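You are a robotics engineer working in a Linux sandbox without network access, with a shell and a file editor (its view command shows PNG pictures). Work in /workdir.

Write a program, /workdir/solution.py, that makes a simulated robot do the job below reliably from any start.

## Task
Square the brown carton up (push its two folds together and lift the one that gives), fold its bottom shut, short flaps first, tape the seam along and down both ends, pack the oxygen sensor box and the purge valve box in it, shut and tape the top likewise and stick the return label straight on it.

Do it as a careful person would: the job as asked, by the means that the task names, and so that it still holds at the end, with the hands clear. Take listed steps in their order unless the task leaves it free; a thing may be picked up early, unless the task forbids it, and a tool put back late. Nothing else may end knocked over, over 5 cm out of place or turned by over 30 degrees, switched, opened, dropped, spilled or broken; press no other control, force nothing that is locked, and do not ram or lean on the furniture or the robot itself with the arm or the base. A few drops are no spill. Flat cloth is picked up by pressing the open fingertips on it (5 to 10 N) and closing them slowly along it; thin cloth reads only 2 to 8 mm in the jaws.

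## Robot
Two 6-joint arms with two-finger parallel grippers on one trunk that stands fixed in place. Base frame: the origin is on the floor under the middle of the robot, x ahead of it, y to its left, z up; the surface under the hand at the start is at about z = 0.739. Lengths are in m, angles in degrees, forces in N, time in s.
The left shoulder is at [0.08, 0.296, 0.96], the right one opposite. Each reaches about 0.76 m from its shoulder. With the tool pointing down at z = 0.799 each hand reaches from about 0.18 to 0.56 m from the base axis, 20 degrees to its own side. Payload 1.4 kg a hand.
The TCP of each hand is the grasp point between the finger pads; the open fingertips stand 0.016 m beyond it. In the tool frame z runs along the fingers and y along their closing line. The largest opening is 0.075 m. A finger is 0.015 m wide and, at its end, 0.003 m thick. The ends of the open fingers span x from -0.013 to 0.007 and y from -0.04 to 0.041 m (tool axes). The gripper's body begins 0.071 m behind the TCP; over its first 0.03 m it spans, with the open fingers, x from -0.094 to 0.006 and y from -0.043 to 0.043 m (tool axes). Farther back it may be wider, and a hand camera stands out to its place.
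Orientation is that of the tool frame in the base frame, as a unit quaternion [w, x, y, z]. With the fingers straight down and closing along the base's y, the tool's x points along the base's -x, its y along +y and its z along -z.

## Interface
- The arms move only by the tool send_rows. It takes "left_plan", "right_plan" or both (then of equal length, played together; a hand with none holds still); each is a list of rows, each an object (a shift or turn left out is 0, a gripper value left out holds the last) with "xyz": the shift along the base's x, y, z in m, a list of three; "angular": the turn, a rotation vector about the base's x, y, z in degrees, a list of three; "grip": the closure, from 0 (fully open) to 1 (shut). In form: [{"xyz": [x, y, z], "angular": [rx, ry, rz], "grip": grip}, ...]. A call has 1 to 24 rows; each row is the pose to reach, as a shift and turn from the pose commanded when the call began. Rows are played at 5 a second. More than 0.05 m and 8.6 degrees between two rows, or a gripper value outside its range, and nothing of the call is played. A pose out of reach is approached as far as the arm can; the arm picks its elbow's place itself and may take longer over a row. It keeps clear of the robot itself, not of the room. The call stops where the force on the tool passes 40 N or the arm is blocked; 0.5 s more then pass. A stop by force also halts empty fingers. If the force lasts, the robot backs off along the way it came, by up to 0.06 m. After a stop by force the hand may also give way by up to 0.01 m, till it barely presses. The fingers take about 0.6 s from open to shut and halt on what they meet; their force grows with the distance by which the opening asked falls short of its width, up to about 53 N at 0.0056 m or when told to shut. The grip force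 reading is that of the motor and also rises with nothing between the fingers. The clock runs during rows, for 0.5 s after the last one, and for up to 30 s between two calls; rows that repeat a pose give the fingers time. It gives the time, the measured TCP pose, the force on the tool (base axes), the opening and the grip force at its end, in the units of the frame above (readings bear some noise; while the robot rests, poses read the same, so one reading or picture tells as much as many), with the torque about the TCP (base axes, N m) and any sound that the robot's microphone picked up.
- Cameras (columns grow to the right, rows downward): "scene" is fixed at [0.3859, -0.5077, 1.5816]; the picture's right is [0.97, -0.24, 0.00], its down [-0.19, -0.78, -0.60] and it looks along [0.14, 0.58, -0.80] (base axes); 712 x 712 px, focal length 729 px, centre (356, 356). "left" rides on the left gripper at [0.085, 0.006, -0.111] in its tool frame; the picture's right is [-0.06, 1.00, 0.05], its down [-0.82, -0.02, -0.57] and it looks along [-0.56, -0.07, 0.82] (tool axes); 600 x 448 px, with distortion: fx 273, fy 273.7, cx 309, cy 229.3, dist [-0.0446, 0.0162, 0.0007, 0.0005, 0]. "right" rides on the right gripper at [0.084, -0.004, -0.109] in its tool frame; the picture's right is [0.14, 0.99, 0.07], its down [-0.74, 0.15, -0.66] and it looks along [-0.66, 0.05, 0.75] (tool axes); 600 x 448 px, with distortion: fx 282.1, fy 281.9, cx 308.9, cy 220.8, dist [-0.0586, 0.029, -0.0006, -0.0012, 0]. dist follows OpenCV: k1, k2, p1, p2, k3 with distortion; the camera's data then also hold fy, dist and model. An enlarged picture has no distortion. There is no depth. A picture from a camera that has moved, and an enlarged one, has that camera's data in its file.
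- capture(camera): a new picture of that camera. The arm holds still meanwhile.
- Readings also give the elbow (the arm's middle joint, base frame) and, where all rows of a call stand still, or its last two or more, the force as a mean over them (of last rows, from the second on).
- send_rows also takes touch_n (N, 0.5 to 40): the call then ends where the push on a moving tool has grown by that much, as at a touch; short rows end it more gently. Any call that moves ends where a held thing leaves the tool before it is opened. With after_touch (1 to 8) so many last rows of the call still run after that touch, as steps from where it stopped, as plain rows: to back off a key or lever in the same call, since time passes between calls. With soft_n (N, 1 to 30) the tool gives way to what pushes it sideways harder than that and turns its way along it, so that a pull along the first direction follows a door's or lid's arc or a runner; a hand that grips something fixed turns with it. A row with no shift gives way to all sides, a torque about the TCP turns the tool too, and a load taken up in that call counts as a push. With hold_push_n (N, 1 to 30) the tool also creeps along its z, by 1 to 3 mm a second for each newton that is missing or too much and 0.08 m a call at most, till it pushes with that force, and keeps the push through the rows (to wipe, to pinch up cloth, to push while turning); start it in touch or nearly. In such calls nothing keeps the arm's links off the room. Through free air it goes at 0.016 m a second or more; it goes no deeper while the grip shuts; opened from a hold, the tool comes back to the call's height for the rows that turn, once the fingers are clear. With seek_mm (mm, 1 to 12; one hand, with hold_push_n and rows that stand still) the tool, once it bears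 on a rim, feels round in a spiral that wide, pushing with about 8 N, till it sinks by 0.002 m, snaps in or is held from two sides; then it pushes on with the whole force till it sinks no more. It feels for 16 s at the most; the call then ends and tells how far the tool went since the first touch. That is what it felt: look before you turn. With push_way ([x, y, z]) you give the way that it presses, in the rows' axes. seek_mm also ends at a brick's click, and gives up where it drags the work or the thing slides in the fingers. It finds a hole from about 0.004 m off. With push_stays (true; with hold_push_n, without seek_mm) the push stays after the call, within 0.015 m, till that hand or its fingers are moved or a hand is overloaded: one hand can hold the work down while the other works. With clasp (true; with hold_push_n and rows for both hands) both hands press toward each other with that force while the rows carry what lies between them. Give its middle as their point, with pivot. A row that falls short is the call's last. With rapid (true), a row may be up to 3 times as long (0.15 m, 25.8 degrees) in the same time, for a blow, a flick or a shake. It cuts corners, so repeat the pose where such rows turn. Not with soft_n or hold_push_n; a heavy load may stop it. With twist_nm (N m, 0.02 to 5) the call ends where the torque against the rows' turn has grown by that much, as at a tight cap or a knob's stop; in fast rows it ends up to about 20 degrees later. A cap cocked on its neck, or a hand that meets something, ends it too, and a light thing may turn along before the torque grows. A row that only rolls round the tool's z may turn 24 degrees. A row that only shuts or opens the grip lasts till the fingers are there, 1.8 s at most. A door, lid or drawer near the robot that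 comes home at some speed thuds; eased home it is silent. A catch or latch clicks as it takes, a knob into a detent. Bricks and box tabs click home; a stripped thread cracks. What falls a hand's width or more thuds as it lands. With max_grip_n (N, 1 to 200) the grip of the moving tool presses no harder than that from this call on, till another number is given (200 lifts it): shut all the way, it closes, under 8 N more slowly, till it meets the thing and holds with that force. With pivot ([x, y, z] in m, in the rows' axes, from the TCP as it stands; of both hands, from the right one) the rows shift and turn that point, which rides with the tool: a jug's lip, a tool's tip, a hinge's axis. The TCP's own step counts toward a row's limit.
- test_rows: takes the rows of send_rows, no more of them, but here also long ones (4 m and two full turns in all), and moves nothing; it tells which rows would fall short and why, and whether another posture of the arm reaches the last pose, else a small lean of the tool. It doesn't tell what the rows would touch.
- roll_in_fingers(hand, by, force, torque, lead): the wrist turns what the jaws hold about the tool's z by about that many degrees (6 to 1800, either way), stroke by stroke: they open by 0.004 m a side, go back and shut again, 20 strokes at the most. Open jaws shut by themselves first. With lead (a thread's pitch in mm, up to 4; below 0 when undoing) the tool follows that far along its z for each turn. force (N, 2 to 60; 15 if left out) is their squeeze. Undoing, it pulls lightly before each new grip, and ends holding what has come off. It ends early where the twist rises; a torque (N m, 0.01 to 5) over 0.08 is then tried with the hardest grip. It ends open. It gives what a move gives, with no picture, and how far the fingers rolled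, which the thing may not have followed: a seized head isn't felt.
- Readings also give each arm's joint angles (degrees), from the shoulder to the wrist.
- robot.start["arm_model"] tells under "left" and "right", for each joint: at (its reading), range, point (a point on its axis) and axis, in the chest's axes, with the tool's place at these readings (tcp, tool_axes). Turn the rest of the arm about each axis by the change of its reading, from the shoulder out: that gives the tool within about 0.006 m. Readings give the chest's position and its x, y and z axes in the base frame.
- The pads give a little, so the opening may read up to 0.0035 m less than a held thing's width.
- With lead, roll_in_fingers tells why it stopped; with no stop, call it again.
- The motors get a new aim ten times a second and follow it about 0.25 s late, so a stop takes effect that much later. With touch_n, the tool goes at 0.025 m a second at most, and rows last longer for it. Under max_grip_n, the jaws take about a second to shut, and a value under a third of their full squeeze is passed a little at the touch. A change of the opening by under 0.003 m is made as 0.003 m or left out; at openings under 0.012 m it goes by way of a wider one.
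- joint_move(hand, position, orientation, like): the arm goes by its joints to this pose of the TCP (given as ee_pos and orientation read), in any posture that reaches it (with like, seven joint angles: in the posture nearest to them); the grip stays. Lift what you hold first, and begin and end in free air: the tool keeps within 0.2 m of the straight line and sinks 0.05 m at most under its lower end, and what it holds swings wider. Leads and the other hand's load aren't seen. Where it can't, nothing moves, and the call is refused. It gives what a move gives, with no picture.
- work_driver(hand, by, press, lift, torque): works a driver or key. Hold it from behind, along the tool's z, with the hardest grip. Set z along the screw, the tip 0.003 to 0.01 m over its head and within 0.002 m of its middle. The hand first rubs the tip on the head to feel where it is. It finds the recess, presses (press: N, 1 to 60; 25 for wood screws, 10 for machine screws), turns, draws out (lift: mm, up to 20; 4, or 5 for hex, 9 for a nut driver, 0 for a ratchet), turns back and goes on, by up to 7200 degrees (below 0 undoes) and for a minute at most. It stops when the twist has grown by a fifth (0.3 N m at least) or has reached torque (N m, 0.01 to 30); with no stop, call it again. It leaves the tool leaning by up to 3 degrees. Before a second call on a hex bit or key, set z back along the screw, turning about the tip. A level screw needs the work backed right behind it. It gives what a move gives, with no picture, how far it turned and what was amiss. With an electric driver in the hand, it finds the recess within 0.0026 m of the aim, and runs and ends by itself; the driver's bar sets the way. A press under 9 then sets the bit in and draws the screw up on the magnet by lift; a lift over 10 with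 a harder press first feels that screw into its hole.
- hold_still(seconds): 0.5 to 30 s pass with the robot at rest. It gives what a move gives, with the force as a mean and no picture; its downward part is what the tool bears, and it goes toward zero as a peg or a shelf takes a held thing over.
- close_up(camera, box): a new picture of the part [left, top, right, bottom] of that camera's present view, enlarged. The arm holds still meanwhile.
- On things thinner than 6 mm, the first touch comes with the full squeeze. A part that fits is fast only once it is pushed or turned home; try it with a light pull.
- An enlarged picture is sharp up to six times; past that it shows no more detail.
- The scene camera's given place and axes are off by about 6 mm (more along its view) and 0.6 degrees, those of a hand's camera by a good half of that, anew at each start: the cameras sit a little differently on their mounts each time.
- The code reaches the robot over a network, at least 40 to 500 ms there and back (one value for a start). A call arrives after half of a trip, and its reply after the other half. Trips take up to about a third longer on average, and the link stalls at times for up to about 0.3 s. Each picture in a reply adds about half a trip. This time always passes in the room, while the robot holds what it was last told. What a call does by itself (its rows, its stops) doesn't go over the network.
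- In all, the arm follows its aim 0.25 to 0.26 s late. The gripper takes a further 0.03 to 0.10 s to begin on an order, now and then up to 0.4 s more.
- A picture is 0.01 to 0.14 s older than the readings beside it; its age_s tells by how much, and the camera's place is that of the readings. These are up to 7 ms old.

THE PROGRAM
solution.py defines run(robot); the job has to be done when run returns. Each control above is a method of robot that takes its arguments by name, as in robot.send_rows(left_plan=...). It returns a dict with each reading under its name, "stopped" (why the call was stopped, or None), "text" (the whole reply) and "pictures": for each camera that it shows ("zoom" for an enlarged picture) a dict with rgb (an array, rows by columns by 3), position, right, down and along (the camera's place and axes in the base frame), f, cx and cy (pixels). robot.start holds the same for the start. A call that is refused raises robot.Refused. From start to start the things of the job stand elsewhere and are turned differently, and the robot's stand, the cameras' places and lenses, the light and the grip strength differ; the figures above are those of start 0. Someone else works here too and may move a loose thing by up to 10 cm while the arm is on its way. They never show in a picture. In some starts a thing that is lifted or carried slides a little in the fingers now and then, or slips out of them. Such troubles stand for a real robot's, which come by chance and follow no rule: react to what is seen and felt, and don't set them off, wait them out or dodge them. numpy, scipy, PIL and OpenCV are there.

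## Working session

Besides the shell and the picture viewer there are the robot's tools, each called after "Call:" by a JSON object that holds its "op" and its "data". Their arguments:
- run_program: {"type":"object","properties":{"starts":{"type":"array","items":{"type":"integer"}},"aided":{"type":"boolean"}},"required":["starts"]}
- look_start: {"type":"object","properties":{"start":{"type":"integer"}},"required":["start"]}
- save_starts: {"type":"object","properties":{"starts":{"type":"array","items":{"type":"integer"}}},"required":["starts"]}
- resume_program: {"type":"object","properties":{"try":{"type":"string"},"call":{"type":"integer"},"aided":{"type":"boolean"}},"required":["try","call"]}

Start 0 reads:
t: 0.0
left_ee_pos: [0.3103, 0.2463, 1.0219]
left_orientation: [0.003, 0.001, 1.0, 0.003]
left_wrist_force: [0.4, 0.3, 0.1]
left_wrist_torque: [-0.01, 0.0, 0.0]
left_grip_width: 0.075
left_grasp_force: 0.0
left_joint angles: [10.6, 6.3, 0.0, 88.3, 85.1, 90.4, 10.5]
left_elbow: [0.1079, 0.291, 1.222]
right_ee_pos: [0.2706, -0.0412, 0.9582]
right_orientation: [0.004, -0.002, 1.0, -0.003]
right_wrist_force: [0.8, -0.4, -0.6]
right_wrist_torque: [0.05, -0.02, 0.01]
right_grip_width: 0.075
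right_grasp_force: 0.1
right_joint angles: [45.7, 20.1, 0.0, 85.7, 74.1, 90.5, 45.4]
right_elbow: [0.1369, -0.2211, 1.208]
chest position: [-0.0001, 0.0001, 0.9601]
chest axes: [[1.0, 0.0, 0.0], [0.0, 1.0, 0.0], [0.0, 0.0, 1.0]]
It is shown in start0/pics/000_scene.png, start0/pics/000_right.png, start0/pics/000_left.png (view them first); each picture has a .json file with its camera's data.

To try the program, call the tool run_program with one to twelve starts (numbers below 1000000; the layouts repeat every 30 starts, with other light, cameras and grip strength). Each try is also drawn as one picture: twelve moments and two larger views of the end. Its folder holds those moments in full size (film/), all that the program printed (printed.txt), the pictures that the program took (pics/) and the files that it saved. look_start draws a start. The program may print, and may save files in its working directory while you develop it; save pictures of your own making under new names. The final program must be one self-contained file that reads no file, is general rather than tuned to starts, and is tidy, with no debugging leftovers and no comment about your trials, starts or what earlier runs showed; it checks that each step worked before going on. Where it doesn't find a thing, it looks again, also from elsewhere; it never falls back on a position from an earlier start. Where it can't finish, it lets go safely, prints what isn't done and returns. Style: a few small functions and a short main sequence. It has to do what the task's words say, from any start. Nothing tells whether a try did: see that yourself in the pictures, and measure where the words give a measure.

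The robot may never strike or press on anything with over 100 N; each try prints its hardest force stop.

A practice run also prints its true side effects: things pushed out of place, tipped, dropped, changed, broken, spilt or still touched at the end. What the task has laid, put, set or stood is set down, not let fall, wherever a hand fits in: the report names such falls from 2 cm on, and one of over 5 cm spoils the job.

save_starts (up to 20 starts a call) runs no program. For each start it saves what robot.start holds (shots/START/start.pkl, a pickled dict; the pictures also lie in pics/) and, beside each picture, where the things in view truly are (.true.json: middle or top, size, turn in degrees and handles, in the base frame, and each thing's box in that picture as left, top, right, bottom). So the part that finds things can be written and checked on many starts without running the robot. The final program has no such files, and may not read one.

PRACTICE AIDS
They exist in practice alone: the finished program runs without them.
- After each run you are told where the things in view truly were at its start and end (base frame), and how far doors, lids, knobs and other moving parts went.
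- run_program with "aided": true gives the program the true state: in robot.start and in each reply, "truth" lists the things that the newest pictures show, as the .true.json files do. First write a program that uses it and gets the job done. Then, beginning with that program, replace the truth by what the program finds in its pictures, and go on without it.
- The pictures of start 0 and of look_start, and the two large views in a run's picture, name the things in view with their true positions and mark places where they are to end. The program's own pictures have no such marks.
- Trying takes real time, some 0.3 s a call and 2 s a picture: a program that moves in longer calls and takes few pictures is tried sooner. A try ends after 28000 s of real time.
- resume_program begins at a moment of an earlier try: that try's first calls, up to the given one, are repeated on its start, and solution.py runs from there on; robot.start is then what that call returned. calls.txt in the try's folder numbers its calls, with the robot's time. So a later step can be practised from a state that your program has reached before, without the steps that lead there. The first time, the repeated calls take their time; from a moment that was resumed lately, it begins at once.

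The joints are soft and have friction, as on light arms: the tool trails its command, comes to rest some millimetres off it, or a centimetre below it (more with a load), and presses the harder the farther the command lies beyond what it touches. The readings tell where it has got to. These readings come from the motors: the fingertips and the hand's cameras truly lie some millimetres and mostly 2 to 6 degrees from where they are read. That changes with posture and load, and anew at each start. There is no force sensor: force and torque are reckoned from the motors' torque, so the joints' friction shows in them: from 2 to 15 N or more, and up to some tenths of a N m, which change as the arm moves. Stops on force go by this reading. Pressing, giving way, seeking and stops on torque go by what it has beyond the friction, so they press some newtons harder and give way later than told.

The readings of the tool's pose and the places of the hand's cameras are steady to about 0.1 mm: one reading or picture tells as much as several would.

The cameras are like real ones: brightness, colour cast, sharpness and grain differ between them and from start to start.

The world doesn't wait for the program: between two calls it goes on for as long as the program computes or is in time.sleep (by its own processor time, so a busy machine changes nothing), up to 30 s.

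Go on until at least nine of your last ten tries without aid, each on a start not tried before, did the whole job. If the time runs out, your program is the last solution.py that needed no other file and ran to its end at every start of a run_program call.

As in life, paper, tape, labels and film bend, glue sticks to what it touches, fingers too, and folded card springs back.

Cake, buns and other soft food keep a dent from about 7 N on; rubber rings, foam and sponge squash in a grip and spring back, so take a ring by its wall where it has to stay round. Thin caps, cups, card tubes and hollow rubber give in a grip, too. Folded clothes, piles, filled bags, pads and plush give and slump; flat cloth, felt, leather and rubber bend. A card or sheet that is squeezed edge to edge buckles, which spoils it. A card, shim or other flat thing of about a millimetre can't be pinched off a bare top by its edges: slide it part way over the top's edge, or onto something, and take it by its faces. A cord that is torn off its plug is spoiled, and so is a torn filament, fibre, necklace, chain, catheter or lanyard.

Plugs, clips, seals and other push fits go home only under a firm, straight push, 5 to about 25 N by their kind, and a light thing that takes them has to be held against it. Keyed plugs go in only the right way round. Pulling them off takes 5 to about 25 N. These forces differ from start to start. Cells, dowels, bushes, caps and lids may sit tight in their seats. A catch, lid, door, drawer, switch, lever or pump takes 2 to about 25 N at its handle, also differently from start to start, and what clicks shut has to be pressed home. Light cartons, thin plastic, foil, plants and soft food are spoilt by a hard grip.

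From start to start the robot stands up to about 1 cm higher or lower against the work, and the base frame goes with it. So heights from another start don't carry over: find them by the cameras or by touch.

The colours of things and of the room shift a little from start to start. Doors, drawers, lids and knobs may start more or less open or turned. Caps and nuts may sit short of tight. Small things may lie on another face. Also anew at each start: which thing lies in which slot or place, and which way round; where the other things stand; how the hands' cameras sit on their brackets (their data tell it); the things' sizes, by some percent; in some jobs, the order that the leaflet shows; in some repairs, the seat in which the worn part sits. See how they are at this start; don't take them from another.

```bash
cd /workdir; ls -laR . | head -50; cat start0/pics/*.json; nproc; free -g; python3 -c "import sys; print(sys.version)"; pip list 2>/dev/null
```

```text
.:
total 16
drwxr-xr-x  4 agent agent 4096 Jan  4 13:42 .
drwxr-xr-x 22 root  root  4096 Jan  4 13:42 ..
drwxr-xr-x  2 agent agent 4096 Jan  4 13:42 pics
drwxr-xr-x  3 agent agent 4096 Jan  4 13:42 start0

./pics:
total 8
drwxr-xr-x 2 agent agent 4096 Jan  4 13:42 .
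drwxr-xr-x 4 agent agent 4096 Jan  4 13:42 ..

./start0:
total 12
drwxr-xr-x 3 agent agent 4096 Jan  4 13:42 .
drwxr-xr-x 4 agent agent 4096 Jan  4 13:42 ..
drwxr-xr-x 2 agent agent 4096 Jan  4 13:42 pics

./start0/pics:
total 1460
drwxr-xr-x 2 agent agent   4096 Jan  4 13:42 .
drwxr-xr-x 3 agent agent   4096 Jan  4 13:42 ..
-rw-r--r-- 1 agent agent    277 Jan  1  1970 000_left.json
-rw-r--r-- 1 agent agent 324574 Jan  1  1970 000_left.png
-rw-r--r-- 1 agent agent    279 Jan  1  1970 000_right.json
-rw-r--r-- 1 agent agent 433112 Jan  1  1970 000_right.png
-rw-r--r-- 1 agent agent    198 Jan  1  1970 000_scene.json
-rw-r--r-- 1 agent agent 710837 Jan  1  1970 000_scene.png
{"position": [0.2248, 0.2514, 1.1313], "right": [0.0616, 0.9972, -0.0437], "down": [0.8216, -0.0258, 0.5695], "along": [0.5667, -0.071, -0.8209], "f": 273.0, "cx": 309.0, "cy": 229.3, "fy": 273.7, "dist": [-0.0446, 0.0162, 0.0007, 0.0005, 0], "model": "radial", "age_s": 0.102}{"position": [0.1862, -0.0433, 1.0672], "right": [-0.1475, 0.9862, -0.0753], "down": [0.7329, 0.1601, 0.6612], "along": [0.6642, 0.0423, -0.7464], "f": 282.1, "cx": 308.9, "cy": 220.8, "fy": 281.9, "dist": [-0.0586, 0.029, -0.0006, -0.0012, 0], "model": "radial", "age_s": 0.101}{"position": [0.3859, -0.5077, 1.5816], "right": [0.971, -0.2389, 0.0], "down": [-0.1919, -0.7798, -0.5959], "along": [0.1424, 0.5786, -0.8031], "f": 729.0, "cx": 356.0, "cy": 356.0, "age_s": 0.087}2
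               total        used        free      shared  buff/cache   available
Mem:               3           0           3           0           0           3
Swap:              0           0           0
3.13.15 (main, Aug  5 2026, 12:25:43) [GCC 15.3.0]
```

View /workdir/start0/pics/000_scene.png

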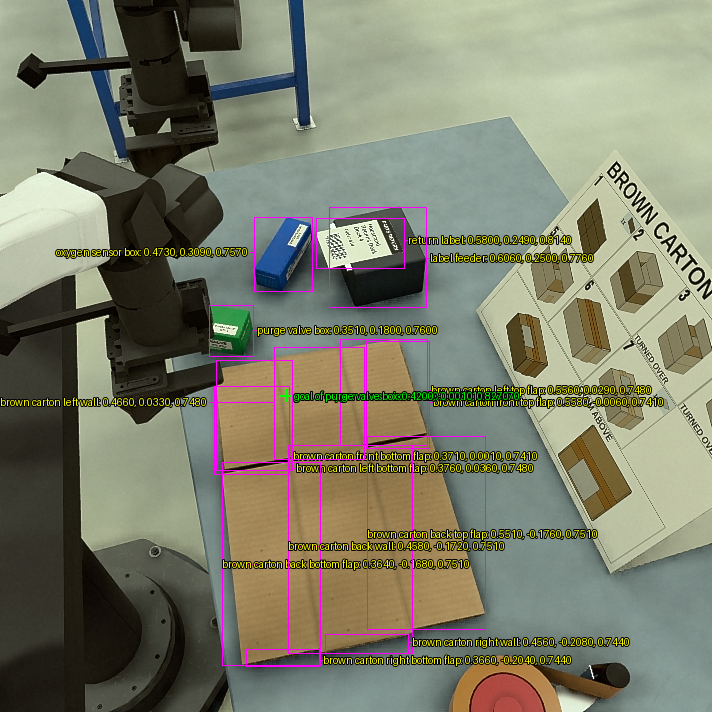

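View /workdir/start0/pics/000_right.png

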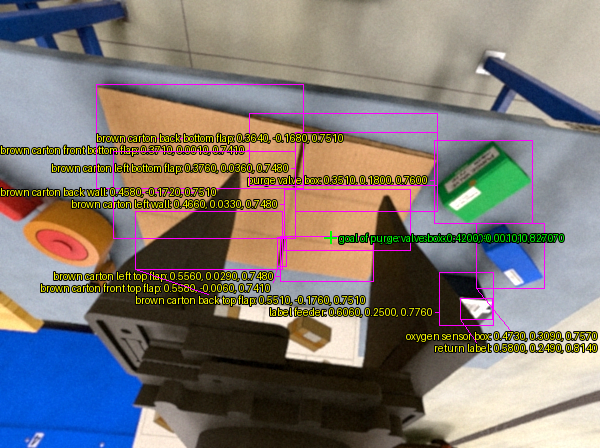

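View /workdir/start0/pics/000_left.png

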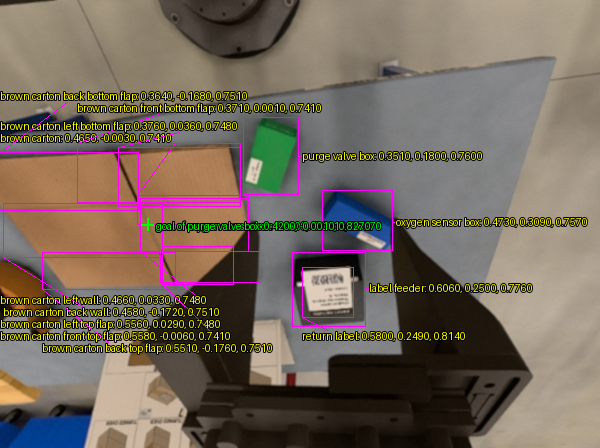

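Call:
{"op": "save_starts", "data": {"starts": [0,1,2,3,4,5,6,7,8,9,10,11,12,13,14,15,16,17,18,19]}}

```text
shots/0: start.pkl, pics/000_scene.true.json, pics/000_right.true.json, pics/000_left.true.json
shots/1: start.pkl, pics/000_scene.true.json, pics/000_right.true.json, pics/000_left.true.json
shots/2: start.pkl, pics/000_scene.true.json, pics/000_right.true.json, pics/000_left.true.json
shots/3: start.pkl, pics/000_scene.true.json, pics/000_right.true.json, pics/000_left.true.json
shots/4: start.pkl, pics/000_scene.true.json, pics/000_right.true.json, pics/000_left.true.json
shots/5: start.pkl, pics/000_scene.true.json, pics/000_right.true.json, pics/000_left.true.json
shots/6: start.pkl, pics/000_scene.true.json, pics/000_right.true.json, pics/000_left.true.json
shots/7: start.pkl, pics/000_scene.true.json, pics/000_right.true.json, pics/000_left.true.json
shots/8: start.pkl, pics/000_scene.true.json, pics/000_right.true.json, pics/000_left.true.json
shots/9: start.pkl, pics/000_scene.true.json, pics/000_right.true.json, pics/000_left.true.json
shots/10: start.pkl, pics/000_scene.true.json, pics/000_right.true.json, pics/000_left.true.json
shots/11: start.pkl, pics/000_scene.true.json, pics/000_right.true.json, pics/000_left.true.json
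shots/12: start.pkl, pics/000_scene.true.json, pics/000_right.true.json, pics/000_left.true.json
shots/13: start.pkl, pics/000_scene.true.json, pics/000_right.true.json, pics/000_left.true.json
shots/14: start.pkl, pics/000_scene.true.json, pics/000_right.true.json, pics/000_left.true.json
shots/15: start.pkl, pics/000_scene.true.json, pics/000_right.true.json, pics/000_left.true.json
shots/16: start.pkl, pics/000_scene.true.json, pics/000_right.true.json, pics/000_left.true.json
shots/17: start.pkl, pics/000_scene.true.json, pics/000_right.true.json, pics/000_left.true.json
shots/18: start.pkl, pics/000_scene.true.json, pics/000_right.true.json, pics/000_left.true.json
shots/19: start.pkl, pics/000_scene.true.json, pics/000_right.true.json, pics/000_left.true.json
```

```bash
cd /workdir; ls -R shots | head -40; cat shots/0/pics/*scene*.true.json
```

```text
shots:
0
1
10
11
12
13
14
15
16
17
18
19
2
3
4
5
6
7
8
9

shots/0:
pics
start.pkl

shots/0/pics:
000_left.json
000_left.png
000_left.true.json
000_right.json
000_right.png
000_right.true.json
000_scene.json
000_scene.png
000_scene.true.json

shots/1:
pics
start.pkl
{"time_s": 0.0, "things": [{"name": "brown carton", "centre": [0.465, -0.003, 0.741], "size": [0.24, 0.101, 0.004], "yaw": -92.0, "tilt": 0, "foot_top_z": [0.739, 0.742]}, {"name": "oxygen sensor box", "centre": [0.473, 0.309, 0.757], "size": [0.122, 0.043, 0.037], "yaw": 55.0, "tilt": 0, "foot_top_z": [0.739, 0.776], "box": [254, 217, 312, 291]}, {"name": "brown carton inside", "top": [0.42, -0.001, 0.827], "size": [0.228, 0.158], "yaw": -92.0}, {"name": "purge valve box", "centre": [0.351, 0.18, 0.76], "size": [0.087, 0.051, 0.043], "yaw": -25.0, "tilt": 0, "foot_top_z": [0.739, 0.782], "box": [209, 305, 253, 356]}, {"name": "return label", "centre":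 [0.58, 0.249, 0.814], "size": [0.076, 0.114, 0.0], "yaw": -88.0, "tilt": 0, "foot_top_z": [0.813, 0.815], "box": [316, 218, 404, 268]}, {"name": "brown carton front bottom flap", "centre": [0.371, 0.001, 0.741], "handles": [[0.338, 0.042, 0.741]], "moves": "turns", "axis": [0.04, 1.0, 0.0], "pivot": [0.414, 0.0, 0.741], "now": 0.0, "shut_open": [90.0, 0.0], "box": [214, 386, 289, 474]}, {"name": "brown carton left bottom flap", "centre": [0.376, 0.036, 0.748], "handles": [[0.34, 0.01, 0.749]], "moves": "turns", "axis": [-0.04, -1.0, 0.03], "pivot": [0.419, 0.034, 0.748], "now": 0.0, "shut_open": [90.0, 0.0], "box": [216, 360, 292, 470]}, {"name": "brown carton back bottom flap", "centre": [0.364, -0.168, 0.751], "handles": [[0.328, -0.206, 0.751]], "moves": "turns", "axis": [-0.04, -1.0, 0.0], "pivot": [0.407, -0.17, 0.751], "now": 0.0, "shut_open": [90.0, 0.0], "box": [222, 462, 320, 665]}, {"name": "brown carton right bottom flap", "centre": [0.366, -0.204, 0.744], "handles": [[0.333, -0.175, 0.743]], "moves": "turns", "axis": [0.04, 1.0, -0.03], "pivot": [0.41, -0.205, 0.744], "now": -0.0, "shut_open": [90.0, 0.0], "box": [246, 649, 319, 666]}, {"name": "brown carton left wall", "centre": [0.466, 0.033, 0.748], "moves": "turns", "axis": [-1.0, 0.04, 0.0], "pivot": [0.463, -0.052, 0.749], "now": 2.0, "shut_open": [90.0, 0.0], "box": [274, 347, 364, 459]}, {"name": "brown carton back wall", "centre": [0.458, -0.172, 0.751], "moves": "turns", "axis": [-1.0, 0.04, 0.0], "pivot": [0.453, -0.292, 0.749], "now": 178.0, "shut_open": [90.0, 0.0], "box": [288, 445, 412, 653]}, {"name": "brown carton right wall", "centre": [0.456, -0.208, 0.744], "moves": "turns", "axis": [-1.0, 0.04, 0.0], "pivot": [0.46, -0.122, 0.742], "now": 2.0, "shut_open": [90.0, 0.0], "box": [325, 634,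 408, 653]}, {"name": "brown carton left top flap", "centre": [0.556, 0.029, 0.748], "handles": [[0.591, 0.027, 0.748]], "moves": "turns", "axis": [0.04, 1.0, -0.03], "pivot": [0.513, 0.031, 0.748], "now": 0.0, "shut_open": [90.0, 0.0], "box": [340, 339, 427, 445]}, {"name": "brown carton front top flap", "centre": [0.558, -0.006, 0.741], "handles": [[0.593, -0.008, 0.741]], "moves": "turns", "axis": [-0.04, -1.0, 0.0], "pivot": [0.515, -0.005, 0.741], "now": 0.0, "shut_open": [90.0, 0.0], "box": [366, 341, 429, 448]}, {"name": "brown carton back top flap", "centre": [0.551, -0.176, 0.751], "handles": [[0.586, -0.178, 0.751]], "moves": "turns", "axis": [0.04, 1.0, 0.0], "pivot": [0.508, -0.174, 0.751], "now": 0.0, "shut_open": [90.0, 0.0], "box": [367, 436, 485, 629]}, {"name": "label feeder", "centre": [0.606, 0.25, 0.776], "size": [0.12, 0.118, 0.075], "yaw": -88.0, "tilt": 0, "foot_top_z": [0.739, 0.814], "box": [329, 207, 426, 307]}]}
```

```bash
cd /workdir; python3 - <<'E'
import json,pickle
for c in ['right','left']:
    d=json.load(open(f'shots/0/pics/000_{c}.true.json'))
    for t in d['things']:
        if 'carton' not in t['name']: print(c,t)
s=pickle.load(open('shots/0/start.pkl','rb'))
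for k,v in s.items():
    if k=='pictures':
        for c,p in v.items():
            print(c,{a:(b if a!='rgb' else b.shape) for a,b in p.items()})
    else: print(k,v)
E
python3 -c "
import sys,pkgutil
print([m.name for m in pkgutil.iter_modules() if 'site-packages' in str(m.module_finder)])"
```

```text
right {'name': 'oxygen sensor box', 'centre': [0.473, 0.309, 0.757], 'size': [0.122, 0.043, 0.037], 'yaw': 55.0, 'tilt': 0, 'foot_top_z': [0.739, 0.776], 'box': [476, 223, 544, 288]}
right {'name': 'purge valve box', 'centre': [0.351, 0.18, 0.76], 'size': [0.087, 0.051, 0.043], 'yaw': -25.0, 'tilt': 0, 'foot_top_z': [0.739, 0.782], 'box': [434, 140, 532, 223]}
right {'name': 'return label', 'centre': [0.58, 0.249, 0.814], 'size': [0.076, 0.114, 0.0], 'yaw': -88.0, 'tilt': 0, 'foot_top_z': [0.813, 0.815], 'box': [460, 298, 492, 319]}
right {'name': 'label feeder', 'centre': [0.606, 0.25, 0.776], 'size': [0.12, 0.118, 0.075], 'yaw': -88.0, 'tilt': 0, 'foot_top_z': [0.739, 0.814], 'box': [439, 272, 493, 325]}
left {'name': 'oxygen sensor box', 'centre': [0.473, 0.309, 0.757], 'size': [0.122, 0.043, 0.037], 'yaw': 55.0, 'tilt': 0, 'foot_top_z': [0.739, 0.776], 'box': [322, 190, 392, 250]}
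left {'name': 'purge valve box', 'centre': [0.351, 0.18, 0.76], 'size': [0.087, 0.051, 0.043], 'yaw': -25.0, 'tilt': 0, 'foot_top_z': [0.739, 0.782], 'box': [243, 117, 298, 194]}
left {'name': 'return label', 'centre': [0.58, 0.249, 0.814], 'size': [0.076, 0.114, 0.0], 'yaw': -88.0, 'tilt': 0, 'foot_top_z': [0.813, 0.815], 'box': [302, 267, 353, 317]}
left {'name': 'label feeder', 'centre': [0.606, 0.25, 0.776], 'size': [0.12, 0.118, 0.075], 'yaw': -88.0, 'tilt': 0, 'foot_top_z': [0.739, 0.814], 'box': [292, 252, 365, 326]}
stopped None
text t: 0.0
left_ee_pos: [0.3103, 0.2463, 1.0219]
left_orientation: [0.003, 0.001, 1.0, 0.003]
left_wrist_force: [0.4, 0.3, 0.1]
left_wrist_torque: [-0.01, 0.0, 0.0]
left_grip_width: 0.075
left_grasp_force: 0.0
left_joint angles: [10.6, 6.3, 0.0, 88.3, 85.1, 90.4, 10.5]
left_elbow: [0.1079, 0.291, 1.222]
right_ee_pos: [0.2706, -0.0412, 0.9582]
right_orientation: [0.004, -0.002, 1.0, -0.003]
right_wrist_force: [0.8, -0.4, -0.6]
right_wrist_torque: [0.05, -0.02, 0.01]
right_grip_width: 0.075
right_grasp_force: 0.1
right_joint angles: [45.7, 20.1, 0.0, 85.7, 74.1, 90.5, 45.4]
right_elbow: [0.1369, -0.2211, 1.208]
chest position: [-0.0001, 0.0001, 0.9601]
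chest axes: [[1.0, 0.0, 0.0], [0.0, 1.0, 0.0], [0.0, 0.0, 1.0]]
t 0.0
left_ee_pos [0.3103, 0.2463, 1.0219]
left_orientation [0.003, 0.001, 1.0, 0.003]
left_wrist_force [0.4, 0.3, 0.1]
left_wrist_torque [-0.01, 0.0, 0.0]
left_grip_width 0.075
left_grasp_force 0.0
left_joint angles [10.6, 6.3, 0.0, 88.3, 85.1, 90.4, 10.5]
left_elbow [0.1079, 0.291, 1.222]
right_ee_pos [0.2706, -0.0412, 0.9582]
right_orientation [0.004, -0.002, 1.0, -0.003]
right_wrist_force [0.8, -0.4, -0.6]
right_wrist_torque [0.05, -0.02, 0.01]
right_grip_width 0.075
right_grasp_force 0.1
right_joint angles [45.7, 20.1, 0.0, 85.7, 74.1, 90.5, 45.4]
right_elbow [0.1369, -0.2211, 1.208]
chest position [-0.0001, 0.0001, 0.9601]
chest axes [[1.0, 0.0, 0.0], [0.0, 1.0, 0.0], [0.0, 0.0, 1.0]]
scene {'position': array([ 0.3859, -0.5077,  1.5816]), 'right': array([ 0.971 , -0.2389,  0.    ]), 'down': array([-0.1919, -0.7798, -0.5959]), 'along': array([ 0.1424,  0.5786, -0.8031]), 'f': 729.0, 'cx': 356.0, 'cy': 356.0, 'age_s': 0.087, 'rgb': (712, 712, 3)}
right {'position': array([ 0.1862, -0.0433,  1.0672]), 'right': array([-0.1475,  0.9862, -0.0753]), 'down': array([0.7329, 0.1601, 0.6612]), 'along': array([ 0.6642,  0.0423, -0.7464]), 'f': 282.1, 'cx': 308.9, 'cy': 220.8, 'fy': 281.9, 'dist': array([-0.0586,  0.029 , -0.0006, -0.0012,  0.    ]), 'model': 'radial', 'age_s': 0.101, 'rgb': (448, 600, 3)}
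left {'position': array([0.2248, 0.2514, 1.1313]), 'right': array([ 0.0616,  0.9972, -0.0437]), 'down': array([ 0.8216, -0.0258,  0.5695]), 'along': array([ 0.5667, -0.071 , -0.8209]), 'f': 273.0, 'cx': 309.0, 'cy': 229.3, 'fy': 273.7, 'dist': array([-0.0446,  0.0162,  0.0007,  0.0005,  0.    ]), 'model': 'radial', 'age_s': 0.102, 'rgb': (448, 600, 3)}
arm_model {'left': {'at': [10.61, 6.31, 0.0, 88.33, 85.09, 90.41, 10.51], 'range': [[-148.0, 173.0], [-88.0, 118.0], [0.0, 0.0], [2.0, 175.0], [-88.0, 88.0], [2.0, 178.0], [-118.0, 118.0]], 'point': [[0.06, 0.3, -0.0409], [0.0797, 0.2963, 0.0], [0.0797, 0.2963, 0.0], [0.1082, 0.2909, 0.2624], [0.353, 0.2451, 0.3024], [0.3922, 0.2378, 0.2285], [0.3535, 0.2453, 0.1931]], 'axis': [[0.0, 0.0, -1.0], [0.1841, 0.9829, 0.0], [0.0, 0.0, 0.0], [0.1841, 0.9829, 0.0], [0.1841, 0.9829, 0.0], [0.9829, -0.1841, 0.0046], [-0.0059, -0.0062, 1.0]], 'slides': [False, False, False, False, False, False, False], 'tcp': [0.3103, 0.2462, 0.0618], 'tool_axes': [[-1.0, 0.0017, -0.0059], [0.0016, 1.0, 0.0062], [0.0059, 0.0062, -1.0]]}, 'right': {'at': [45.7, 20.11, 0.0, 85.69, 74.12, 90.49, 45.43], 'range': [[-148.0, 173.0], [-88.0, 118.0], [0.0, 0.0], [2.0, 175.0], [-88.0, 88.0], [2.0, 178.0], [-118.0, 118.0]], 'point': [[0.06, -0.3, -0.0409], [0.074, -0.2857, 0.0], [0.074, -0.2857, 0.0], [0.1374, -0.2207, 0.2479], [0.3134, -0.0403, 0.2389], [0.3411, -0.012, 0.1649], [0.3138, -0.0404, 0.1296]], 'axis': [[0.0, 0.0, 1.0], [-0.7157, 0.6984, 0.0], [0.0, 0.0, 0.0], [-0.7157, 0.6984, 0.0], [-0.7157, 0.6984, 0.0], [-0.6984, -0.7157, -0.0013], [0.007, -0.0051, -1.0]], 'slides': [False, False, False, False, False, False, False], 'tcp': [0.2707, -0.0413, -0.0017], 'tool_axes': [[-1.0, -0.0047, -0.007], [-0.0046, 1.0, -0.0051], [0.007, -0.0051, -1.0]]}}
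['OpenGL', 'PIL', 'absl', 'etils', 'fsspec', 'glfw', 'importlib_resources', 'mujoco', 'numpy', 'scipy', 'typing_extensions', 'zipp']
```

```bash
cd /workdir; mkdir -p tmp; python3 - <<'E'
from PIL import Image
for k in range(0,20,6):
    W=Image.new('RGB',(712*3,712*2))
    for i in range(6):
        if k+i<20: W.paste(Image.open(f'shots/{k+i}/pics/000_scene.png'),(712*(i%3),712*(i//3)))
    W.save(f'tmp/sheet{k}.png')
E
```

```text
(no output)
```

View /workdir/tmp/sheet0.png

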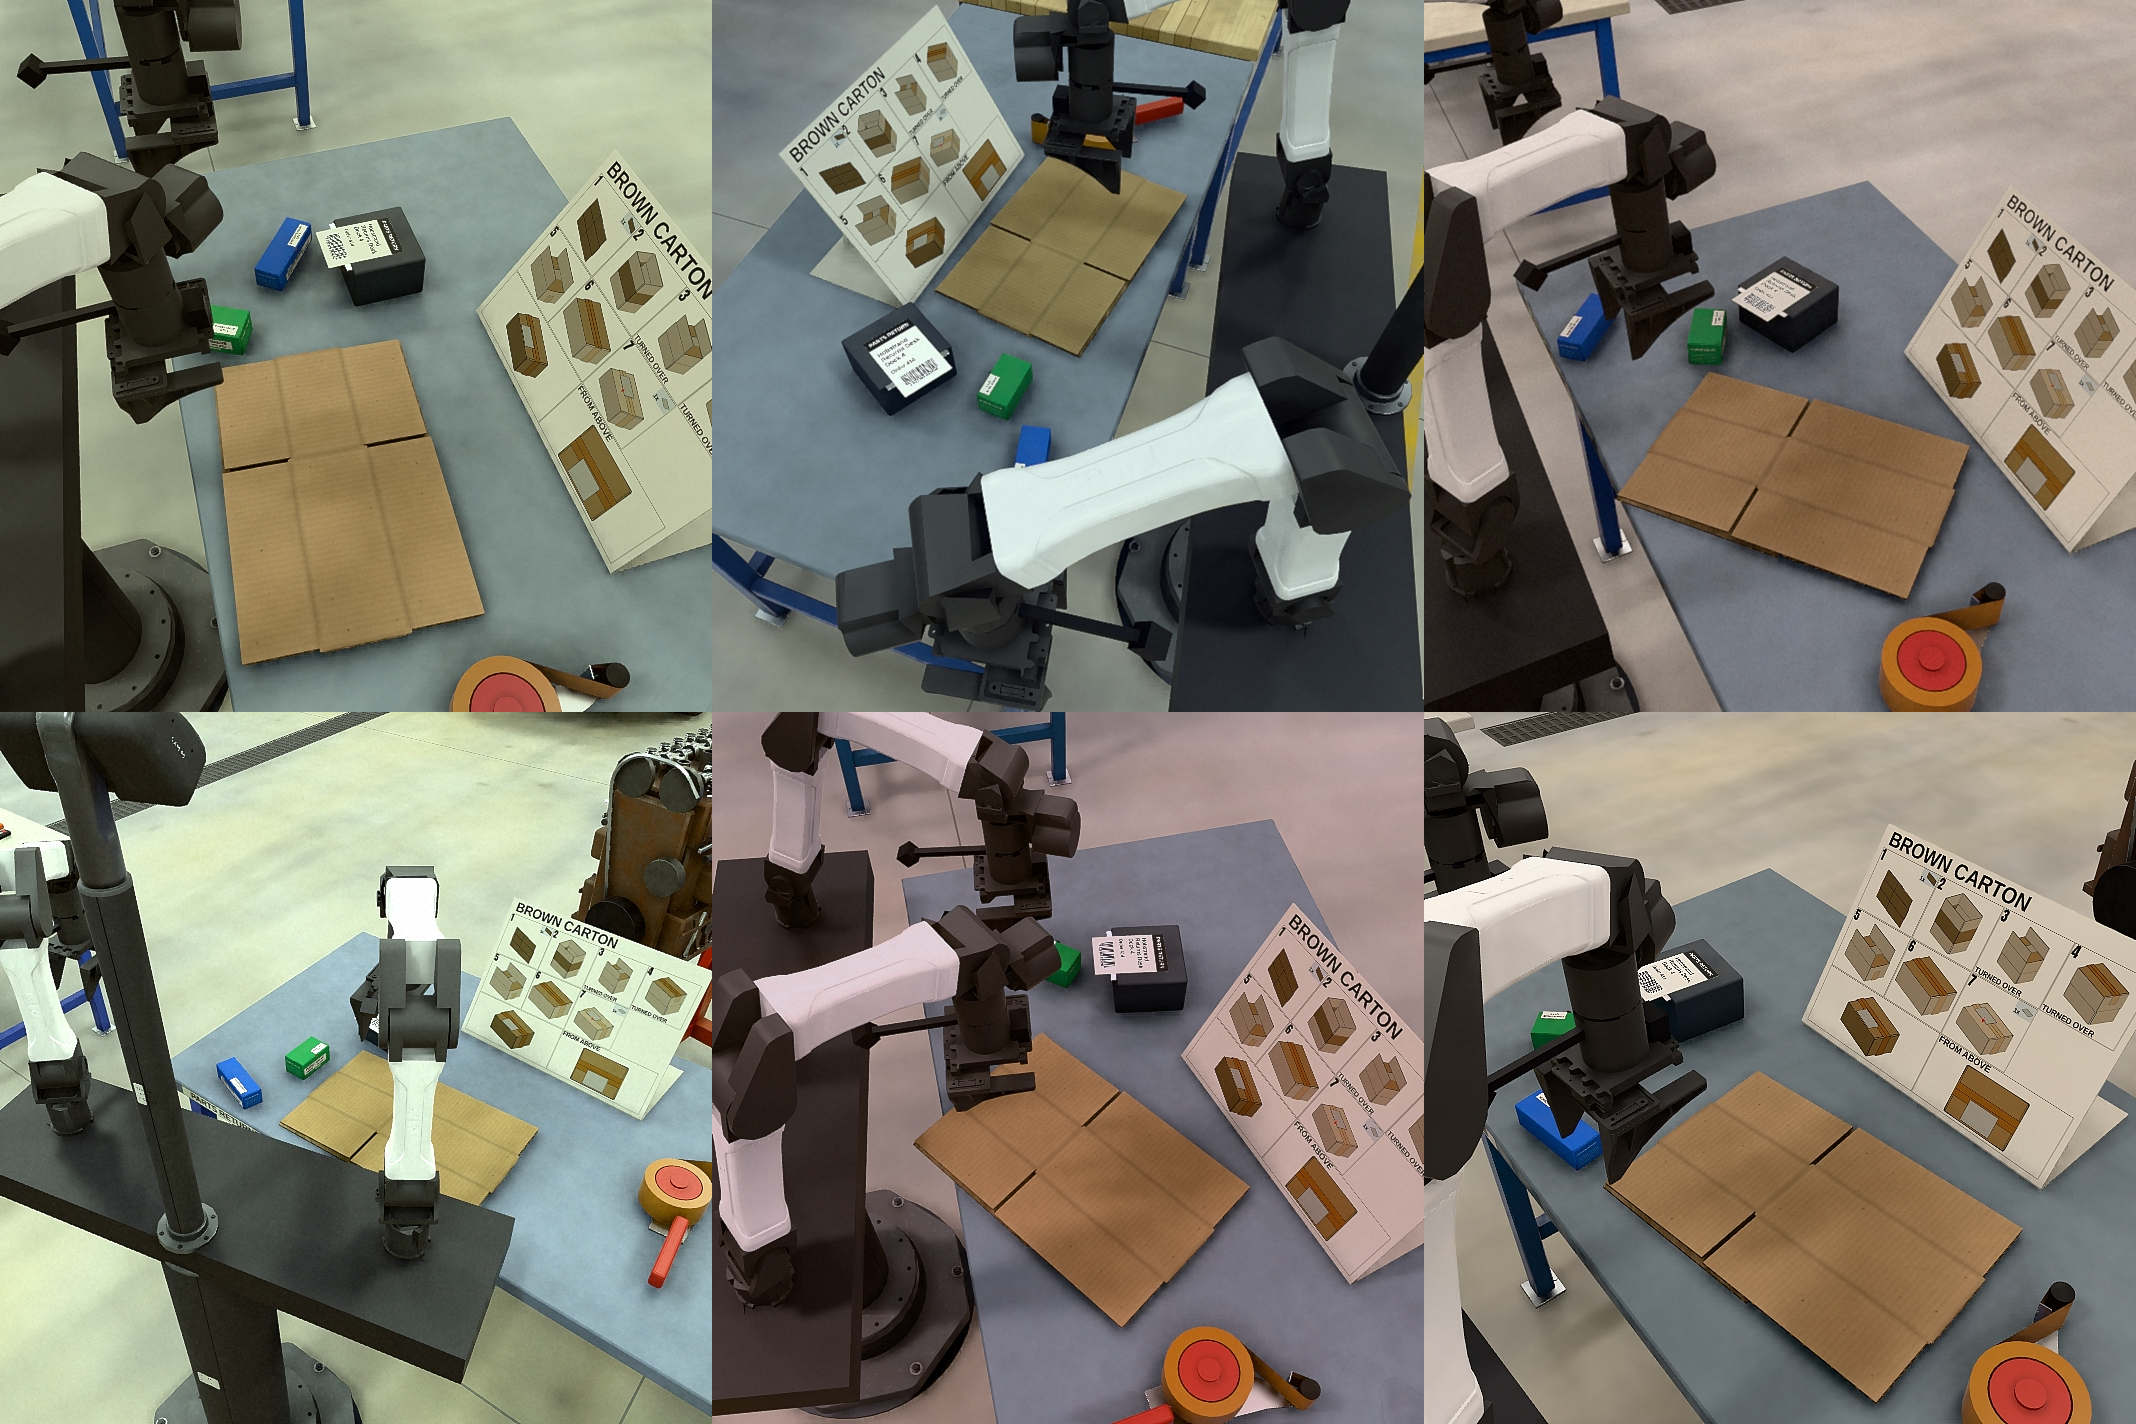

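View /workdir/tmp/sheet6.png

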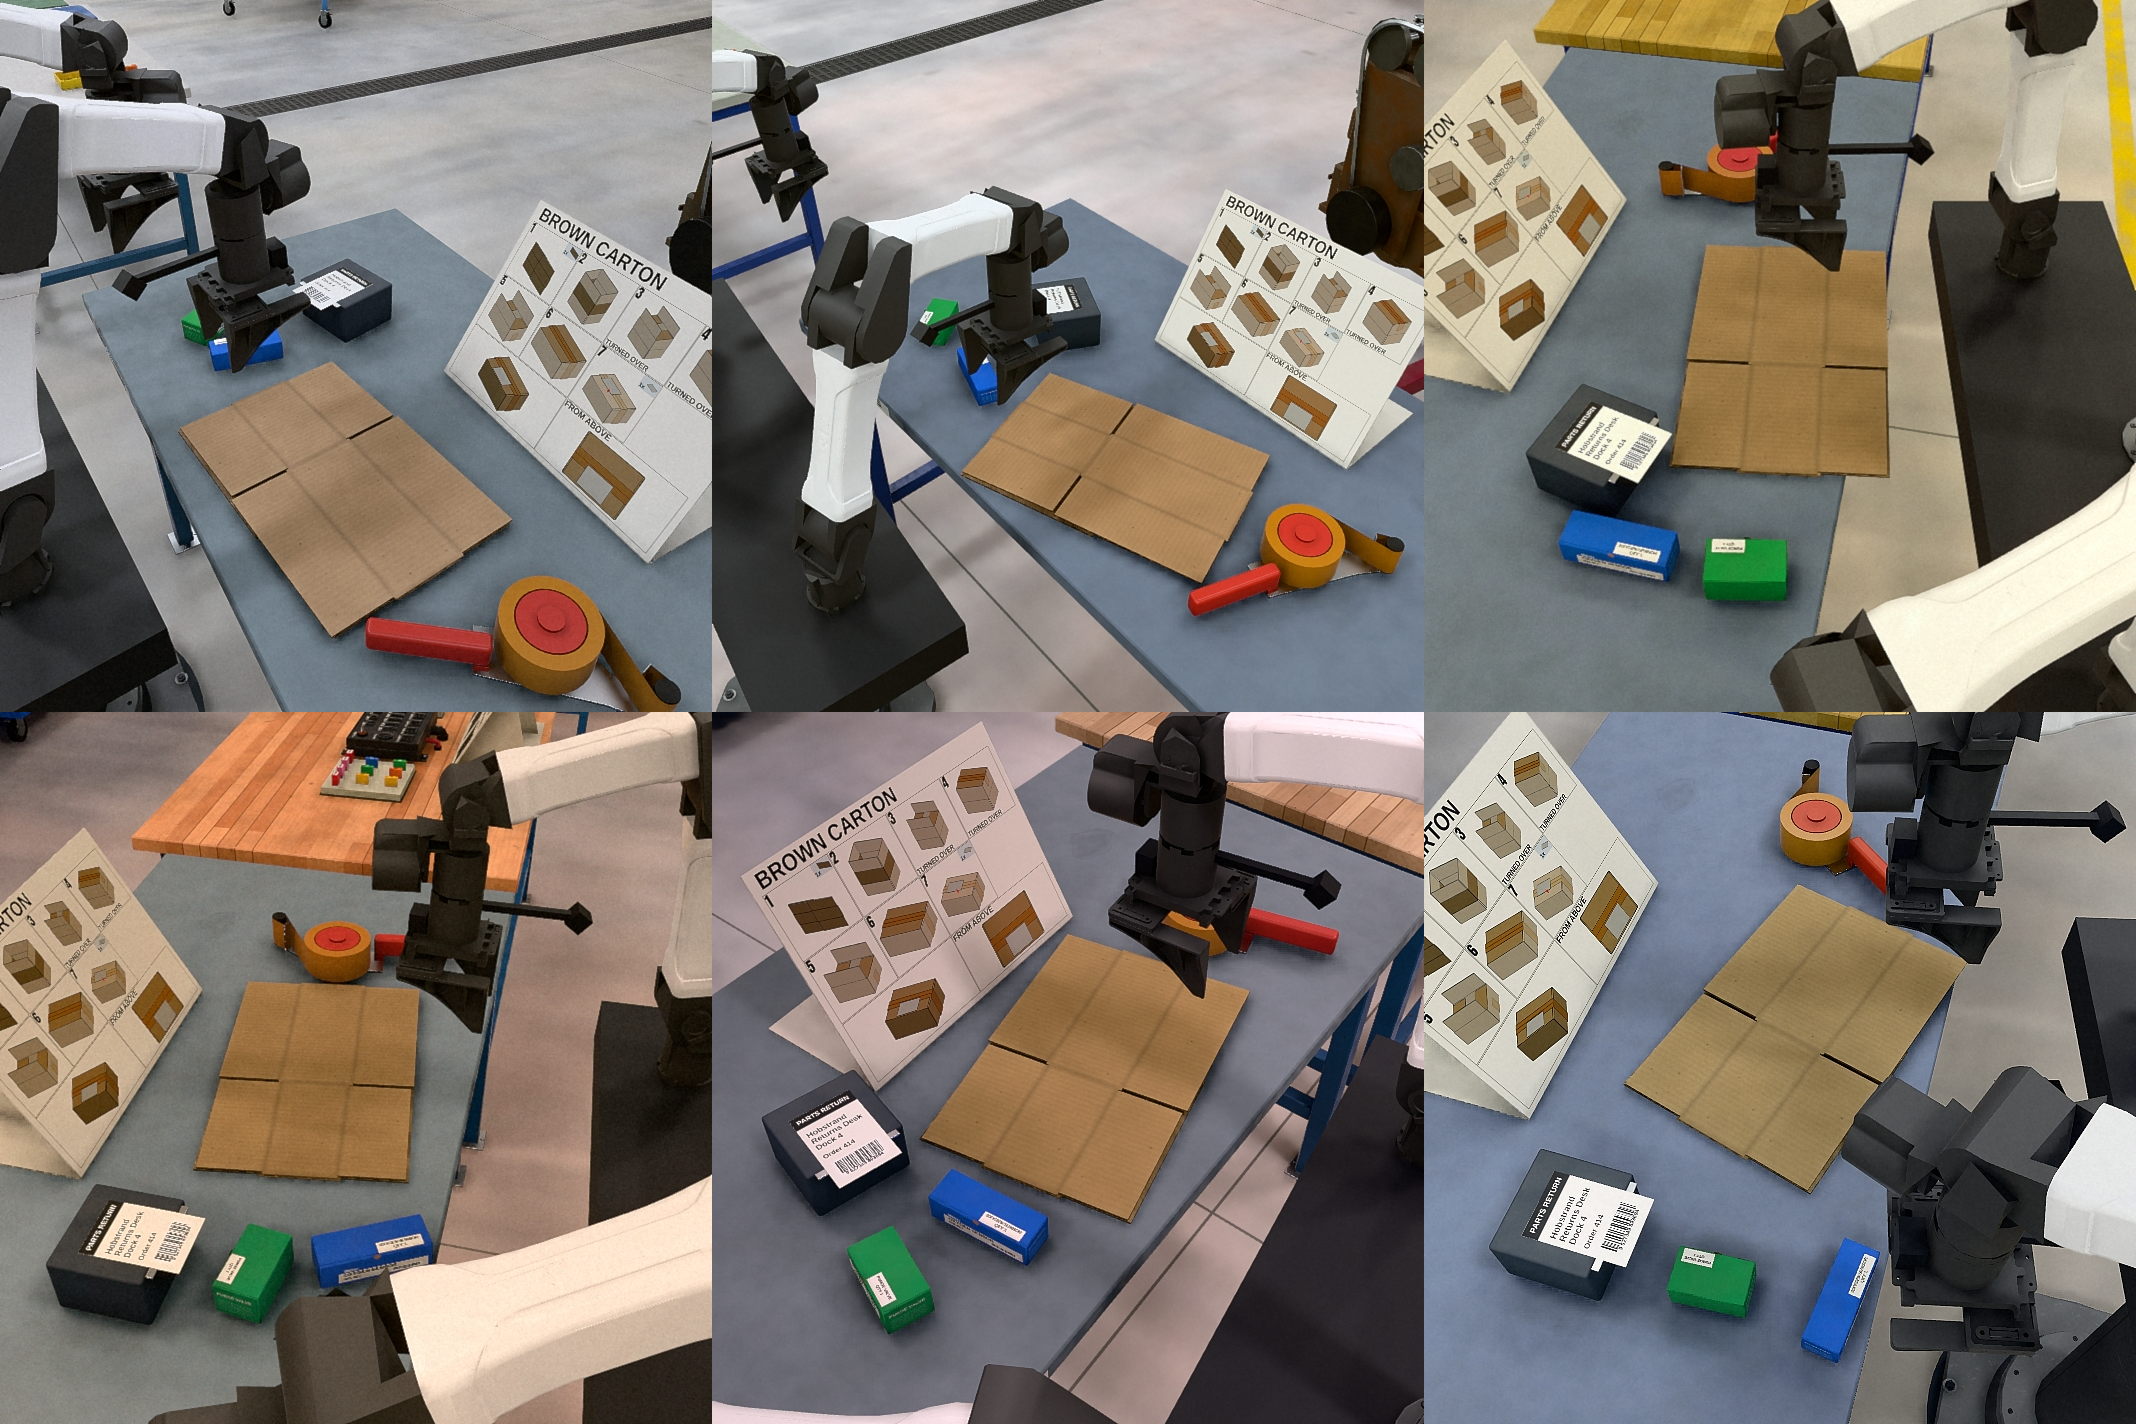

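```bash
cd /workdir; cat > solution.py <<'E'
import os,sys
def run(robot):
    print(os.getcwd(), sys.version)
    print([m for m in dir(robot) if not m.startswith('_')])
    for box in ([440,185,712,457],[490,215,610,335],[580,245,700,365],[460,260,580,380],[540,300,680,440],[470,450,700,680],[570,480,700,610],[190,180,420,410]):
        r=robot.close_up(camera='scene',box=box)
        print(r['text'])
        print({k:v for k,v in r['pictures']['zoom'].items() if k!='rgb'}, r['pictures']['zoom']['rgb'].shape)
E
```

```text
(no output)
```

Call:
{"op": "run_program", "data": {"starts": [7], "aided": true}}

```text
start 7: the program ran to its end; ended at 2 s after 8 calls; force stops 0; side effects: none; picture: runs/002_start7/film.png
truly, at the start (base frame, m): brown carton middle [0.489, -0.193, 0.751], turned -66.0 degrees; oxygen sensor box middle [0.453, 0.028, 0.768], turned 77.0 degrees; brown carton inside top [0.448, -0.212, 0.838], turned -66.0 degrees; purge valve box middle [0.466, 0.194, 0.771], turned -139.0 degrees; return label middle [0.629, 0.07, 0.825], turned -112.0 degrees; brown carton left bottom flap middle [0.392, -0.198, 0.758], turned to 0.0 degrees (shut 90.0, open 0.0); brown carton front bottom flap middle [0.403, -0.232, 0.751], turned to 0.0 degrees (shut 90.0, open 0.0); brown carton left wall middle [0.474, -0.161, 0.758], turned to 2.0 degrees (shut 90.0, open 0.0); brown carton left top flap middle [0.556, -0.124, 0.758], turned to 0.0 degrees (shut 90.0, open 0.0); brown carton back bottom flap middle [0.473, -0.387, 0.761], turned to 0.0 degrees (shut 90.0, open 0.0); brown carton front top flap middle [0.574, -0.155, 0.751], turned to 0.0 degrees (shut 90.0, open 0.0); brown carton back wall middle [0.558, -0.348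, 0.761], turned to 178.0 degrees (shut 90.0, open 0.0); brown carton right bottom flap middle [0.491, -0.417, 0.754], turned to -0.0 degrees (shut 90.0, open 0.0); brown carton back top flap middle [0.644, -0.31, 0.761], turned to 0.0 degrees (shut 90.0, open 0.0); label feeder middle [0.653, 0.06, 0.787], turned -112.0 degrees
truly, at the end (base frame, m): brown carton middle [0.489, -0.193, 0.751], turned -66.0 degrees; oxygen sensor box middle [0.453, 0.028, 0.768], turned 77.0 degrees; brown carton inside top [0.448, -0.212, 0.838], turned -66.0 degrees; purge valve box middle [0.466, 0.194, 0.771], turned -139.0 degrees; return label middle [0.629, 0.07, 0.825], turned -112.0 degrees; brown carton left bottom flap middle [0.392, -0.198, 0.758], turned to 0.0 degrees (shut 90.0, open 0.0); brown carton front bottom flap middle [0.403, -0.232, 0.751], turned to 0.0 degrees (shut 90.0, open 0.0); brown carton left wall middle [0.474, -0.161, 0.758], turned to 2.0 degrees (shut 90.0, open 0.0); brown carton left top flap middle [0.556, -0.124, 0.758], turned to 0.0 degrees (shut 90.0, open 0.0); brown carton back bottom flap middle [0.473, -0.387, 0.761], turned to 0.0 degrees (shut 90.0, open 0.0); brown carton front top flap middle [0.574, -0.155, 0.751], turned to 0.0 degrees (shut 90.0, open 0.0); brown carton back wall middle [0.558, -0.348, 0.761], turned to 178.0 degrees (shut 90.0, open 0.0); brown carton right bottom flap middle [0.491, -0.417, 0.754], turned to -0.0 degrees (shut 90.0, open 0.0); brown carton back top flap middle [0.644, -0.31, 0.761], turned to 0.0 degrees (shut 90.0, open 0.0); label feeder middle [0.653, 0.06, 0.787], turned -112.0 degrees
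truly, parts that move: brown carton left bottom flap turns from 90 (shut) to 0 (open) degrees: 0 at the start, 0 to 0 on the way, 0 at the end; brown carton front bottom flap turns from 90 (shut) to 0 (open) degrees: 0 at the start, 0 to 0 on the way, 0 at the end; brown carton left wall turns from 90 (shut) to 0 (open) degrees: 2 at the start, 2 to 2 on the way, 2 at the end; brown carton left top flap turns from 90 (shut) to 0 (open) degrees: 0 at the start, 0 to 0 on the way, 0 at the end; brown carton back bottom flap turns from 90 (shut) to 0 (open) degrees: 0 at the start, 0 to 0 on the way, 0 at the end; brown carton front top flap turns from 90 (shut) to 0 (open) degrees: 0 at the start, 0 to 0 on the way, 0 at the end; brown carton back wall turns from 90 (shut) to 0 (open) degrees: 178 at the start, 178 to 178 on the way, 178 at the end; brown carton right bottom flap turns from 90 (shut) to 0 (open) degrees: -0 at the start, -0 to -0 on the way, -0 at the end
/workdir/runs/002_start7 3.13.15 (main, Aug  5 2026, 12:25:43) [GCC 15.3.0]
['Refused', 'start']
2.62 times; it has an f, cx and cy of its own
{'position': array([-0.0619, -0.9363,  1.7392]), 'right': array([ 0.8147, -0.5798,  0.    ]), 'down': array([-0.3794, -0.5332, -0.7561]), 'along': array([ 0.4384,  0.6161, -0.6544]), 'f': 2189.3, 'cx': -219.9, 'cy': 447.6, 'age_s': 0.084} (712, 712, 3)
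5.93 times; it has an f, cx and cy of its own
{'position': array([-0.0619, -0.9363,  1.7392]), 'right': array([ 0.8147, -0.5798,  0.    ]), 'down': array([-0.3794, -0.5332, -0.7561]), 'along': array([ 0.4384,  0.6161, -0.6544]), 'f': 4962.5, 'cx': -795.1, 'cy': 836.6, 'age_s': 0.072} (712, 712, 3)
5.93 times; it has an f, cx and cy of its own
{'position': array([-0.0619, -0.9363,  1.7392]), 'right': array([ 0.8147, -0.5798,  0.    ]), 'down': array([-0.3794, -0.5332, -0.7561]), 'along': array([ 0.4384,  0.6161, -0.6544]), 'f': 4962.5, 'cx': -1329.1, 'cy': 658.6, 'age_s': 0.072} (712, 712, 3)
5.93 times; it has an f, cx and cy of its own
{'position': array([-0.0619, -0.9363,  1.7392]), 'right': array([ 0.8147, -0.5798,  0.    ]), 'down': array([-0.3794, -0.5332, -0.7561]), 'along': array([ 0.4384,  0.6161, -0.6544]), 'f': 4962.5, 'cx': -617.1, 'cy': 569.6, 'age_s': 0.093} (712, 712, 3)
5.09 times; it has an f, cx and cy of its own
{'position': array([-0.0619, -0.9363,  1.7392]), 'right': array([ 0.8147, -0.5798,  0.    ]), 'down': array([-0.3794, -0.5332, -0.7561]), 'along': array([ 0.4384,  0.6161, -0.6544]), 'f': 4253.6, 'cx': -935.8, 'cy': 284.8, 'age_s': 0.07} (712, 712, 3)
3.10 times; it has an f, cx and cy of its own
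{'position': array([-0.0619, -0.9363,  1.7392]), 'right': array([ 0.8147, -0.5798,  0.    ]), 'down': array([-0.3794, -0.5332, -0.7561]), 'along': array([ 0.4384,  0.6161, -0.6544]), 'f': 2589.1, 'cx': -352.9, 'cy': -291.0, 'age_s': 0.081} (712, 712, 3)
5.48 times; it has an f, cx and cy of its own
{'position': array([-0.0619, -0.9363,  1.7392]), 'right': array([ 0.8147, -0.5798,  0.    ]), 'down': array([-0.3794, -0.5332, -0.7561]), 'along': array([ 0.4384,  0.6161, -0.6544]), 'f': 4580.8, 'cx': -1172.1, 'cy': -679.1, 'age_s': 0.082} (712, 712, 3)
3.10 times; it has an f, cx and cy of its own
{'position': array([-0.0619, -0.9363,  1.7392]), 'right': array([ 0.8147, -0.5798,  0.    ]), 'down': array([-0.3794, -0.5332, -0.7561]), 'along': array([ 0.4384,  0.6161, -0.6544]), 'f': 2589.1, 'cx': 513.9, 'cy': 544.8, 'age_s': 0.092} (712, 712, 3)
```

```bash
cd /workdir; ls -R runs/002_start7; cat runs/002_start7/calls.txt; cat > sheet.py <<'E'
import sys
from PIL import Image, ImageDraw
def sheet(files,out,cols=3,w=None,label=True):
    ims=[Image.open(f).convert('RGB') for f in files]
    if w: ims=[i.resize((w,int(i.height*w/i.width)),Image.LANCZOS) for i in ims]
    W=max(i.width for i in ims);H=max(i.height for i in ims)
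    rows=(len(ims)+cols-1)//cols
    S=Image.new('RGB',(W*min(cols,len(ims)),H*rows))
    for k,i in enumerate(ims):
        if label:
            d=ImageDraw.Draw(i); d.rectangle([0,0,110,12],fill=(0,0,0)); d.text((2,0),files[k].split('/')[-1][:-4],fill=(255,255,0))
        S.paste(i,(W*(k%cols),H*(k//cols)))
    S.save(out)
if __name__=='__main__':
    sheet(sys.argv[3:],'tmp/s.png',int(sys.argv[1]),int(sys.argv[2]) or None)
E
python3 sheet.py 4 500 runs/002_start7/pics/*zoom*.png
```

```text
runs/002_start7:
calls.txt
film
film.png
pics
printed.txt
solution.py

runs/002_start7/film:
00_0s.png
01_0s.png
02_0s.png
03_0s.png
04_0s.png
05_0s.png
06_2s.png
07_2s.png
08_2s.png
09_2s.png
10_2s.png
11_2s.png

runs/002_start7/pics:
000_left.json
000_left.png
000_right.json
000_right.png
000_scene.json
000_scene.png
001_zoom.json
001_zoom.png
002_zoom.json
002_zoom.png
003_zoom.json
003_zoom.png
004_zoom.json
004_zoom.png
005_zoom.json
005_zoom.png
006_zoom.json
006_zoom.png
007_zoom.json
007_zoom.png
008_zoom.json
008_zoom.png
1 0.1 s close_up
2 0.5 s close_up
3 0.8 s close_up
4 1.1 s close_up
5 1.4 s close_up
6 1.7 s close_up
7 2.0 s close_up
8 2.3 s close_up
```

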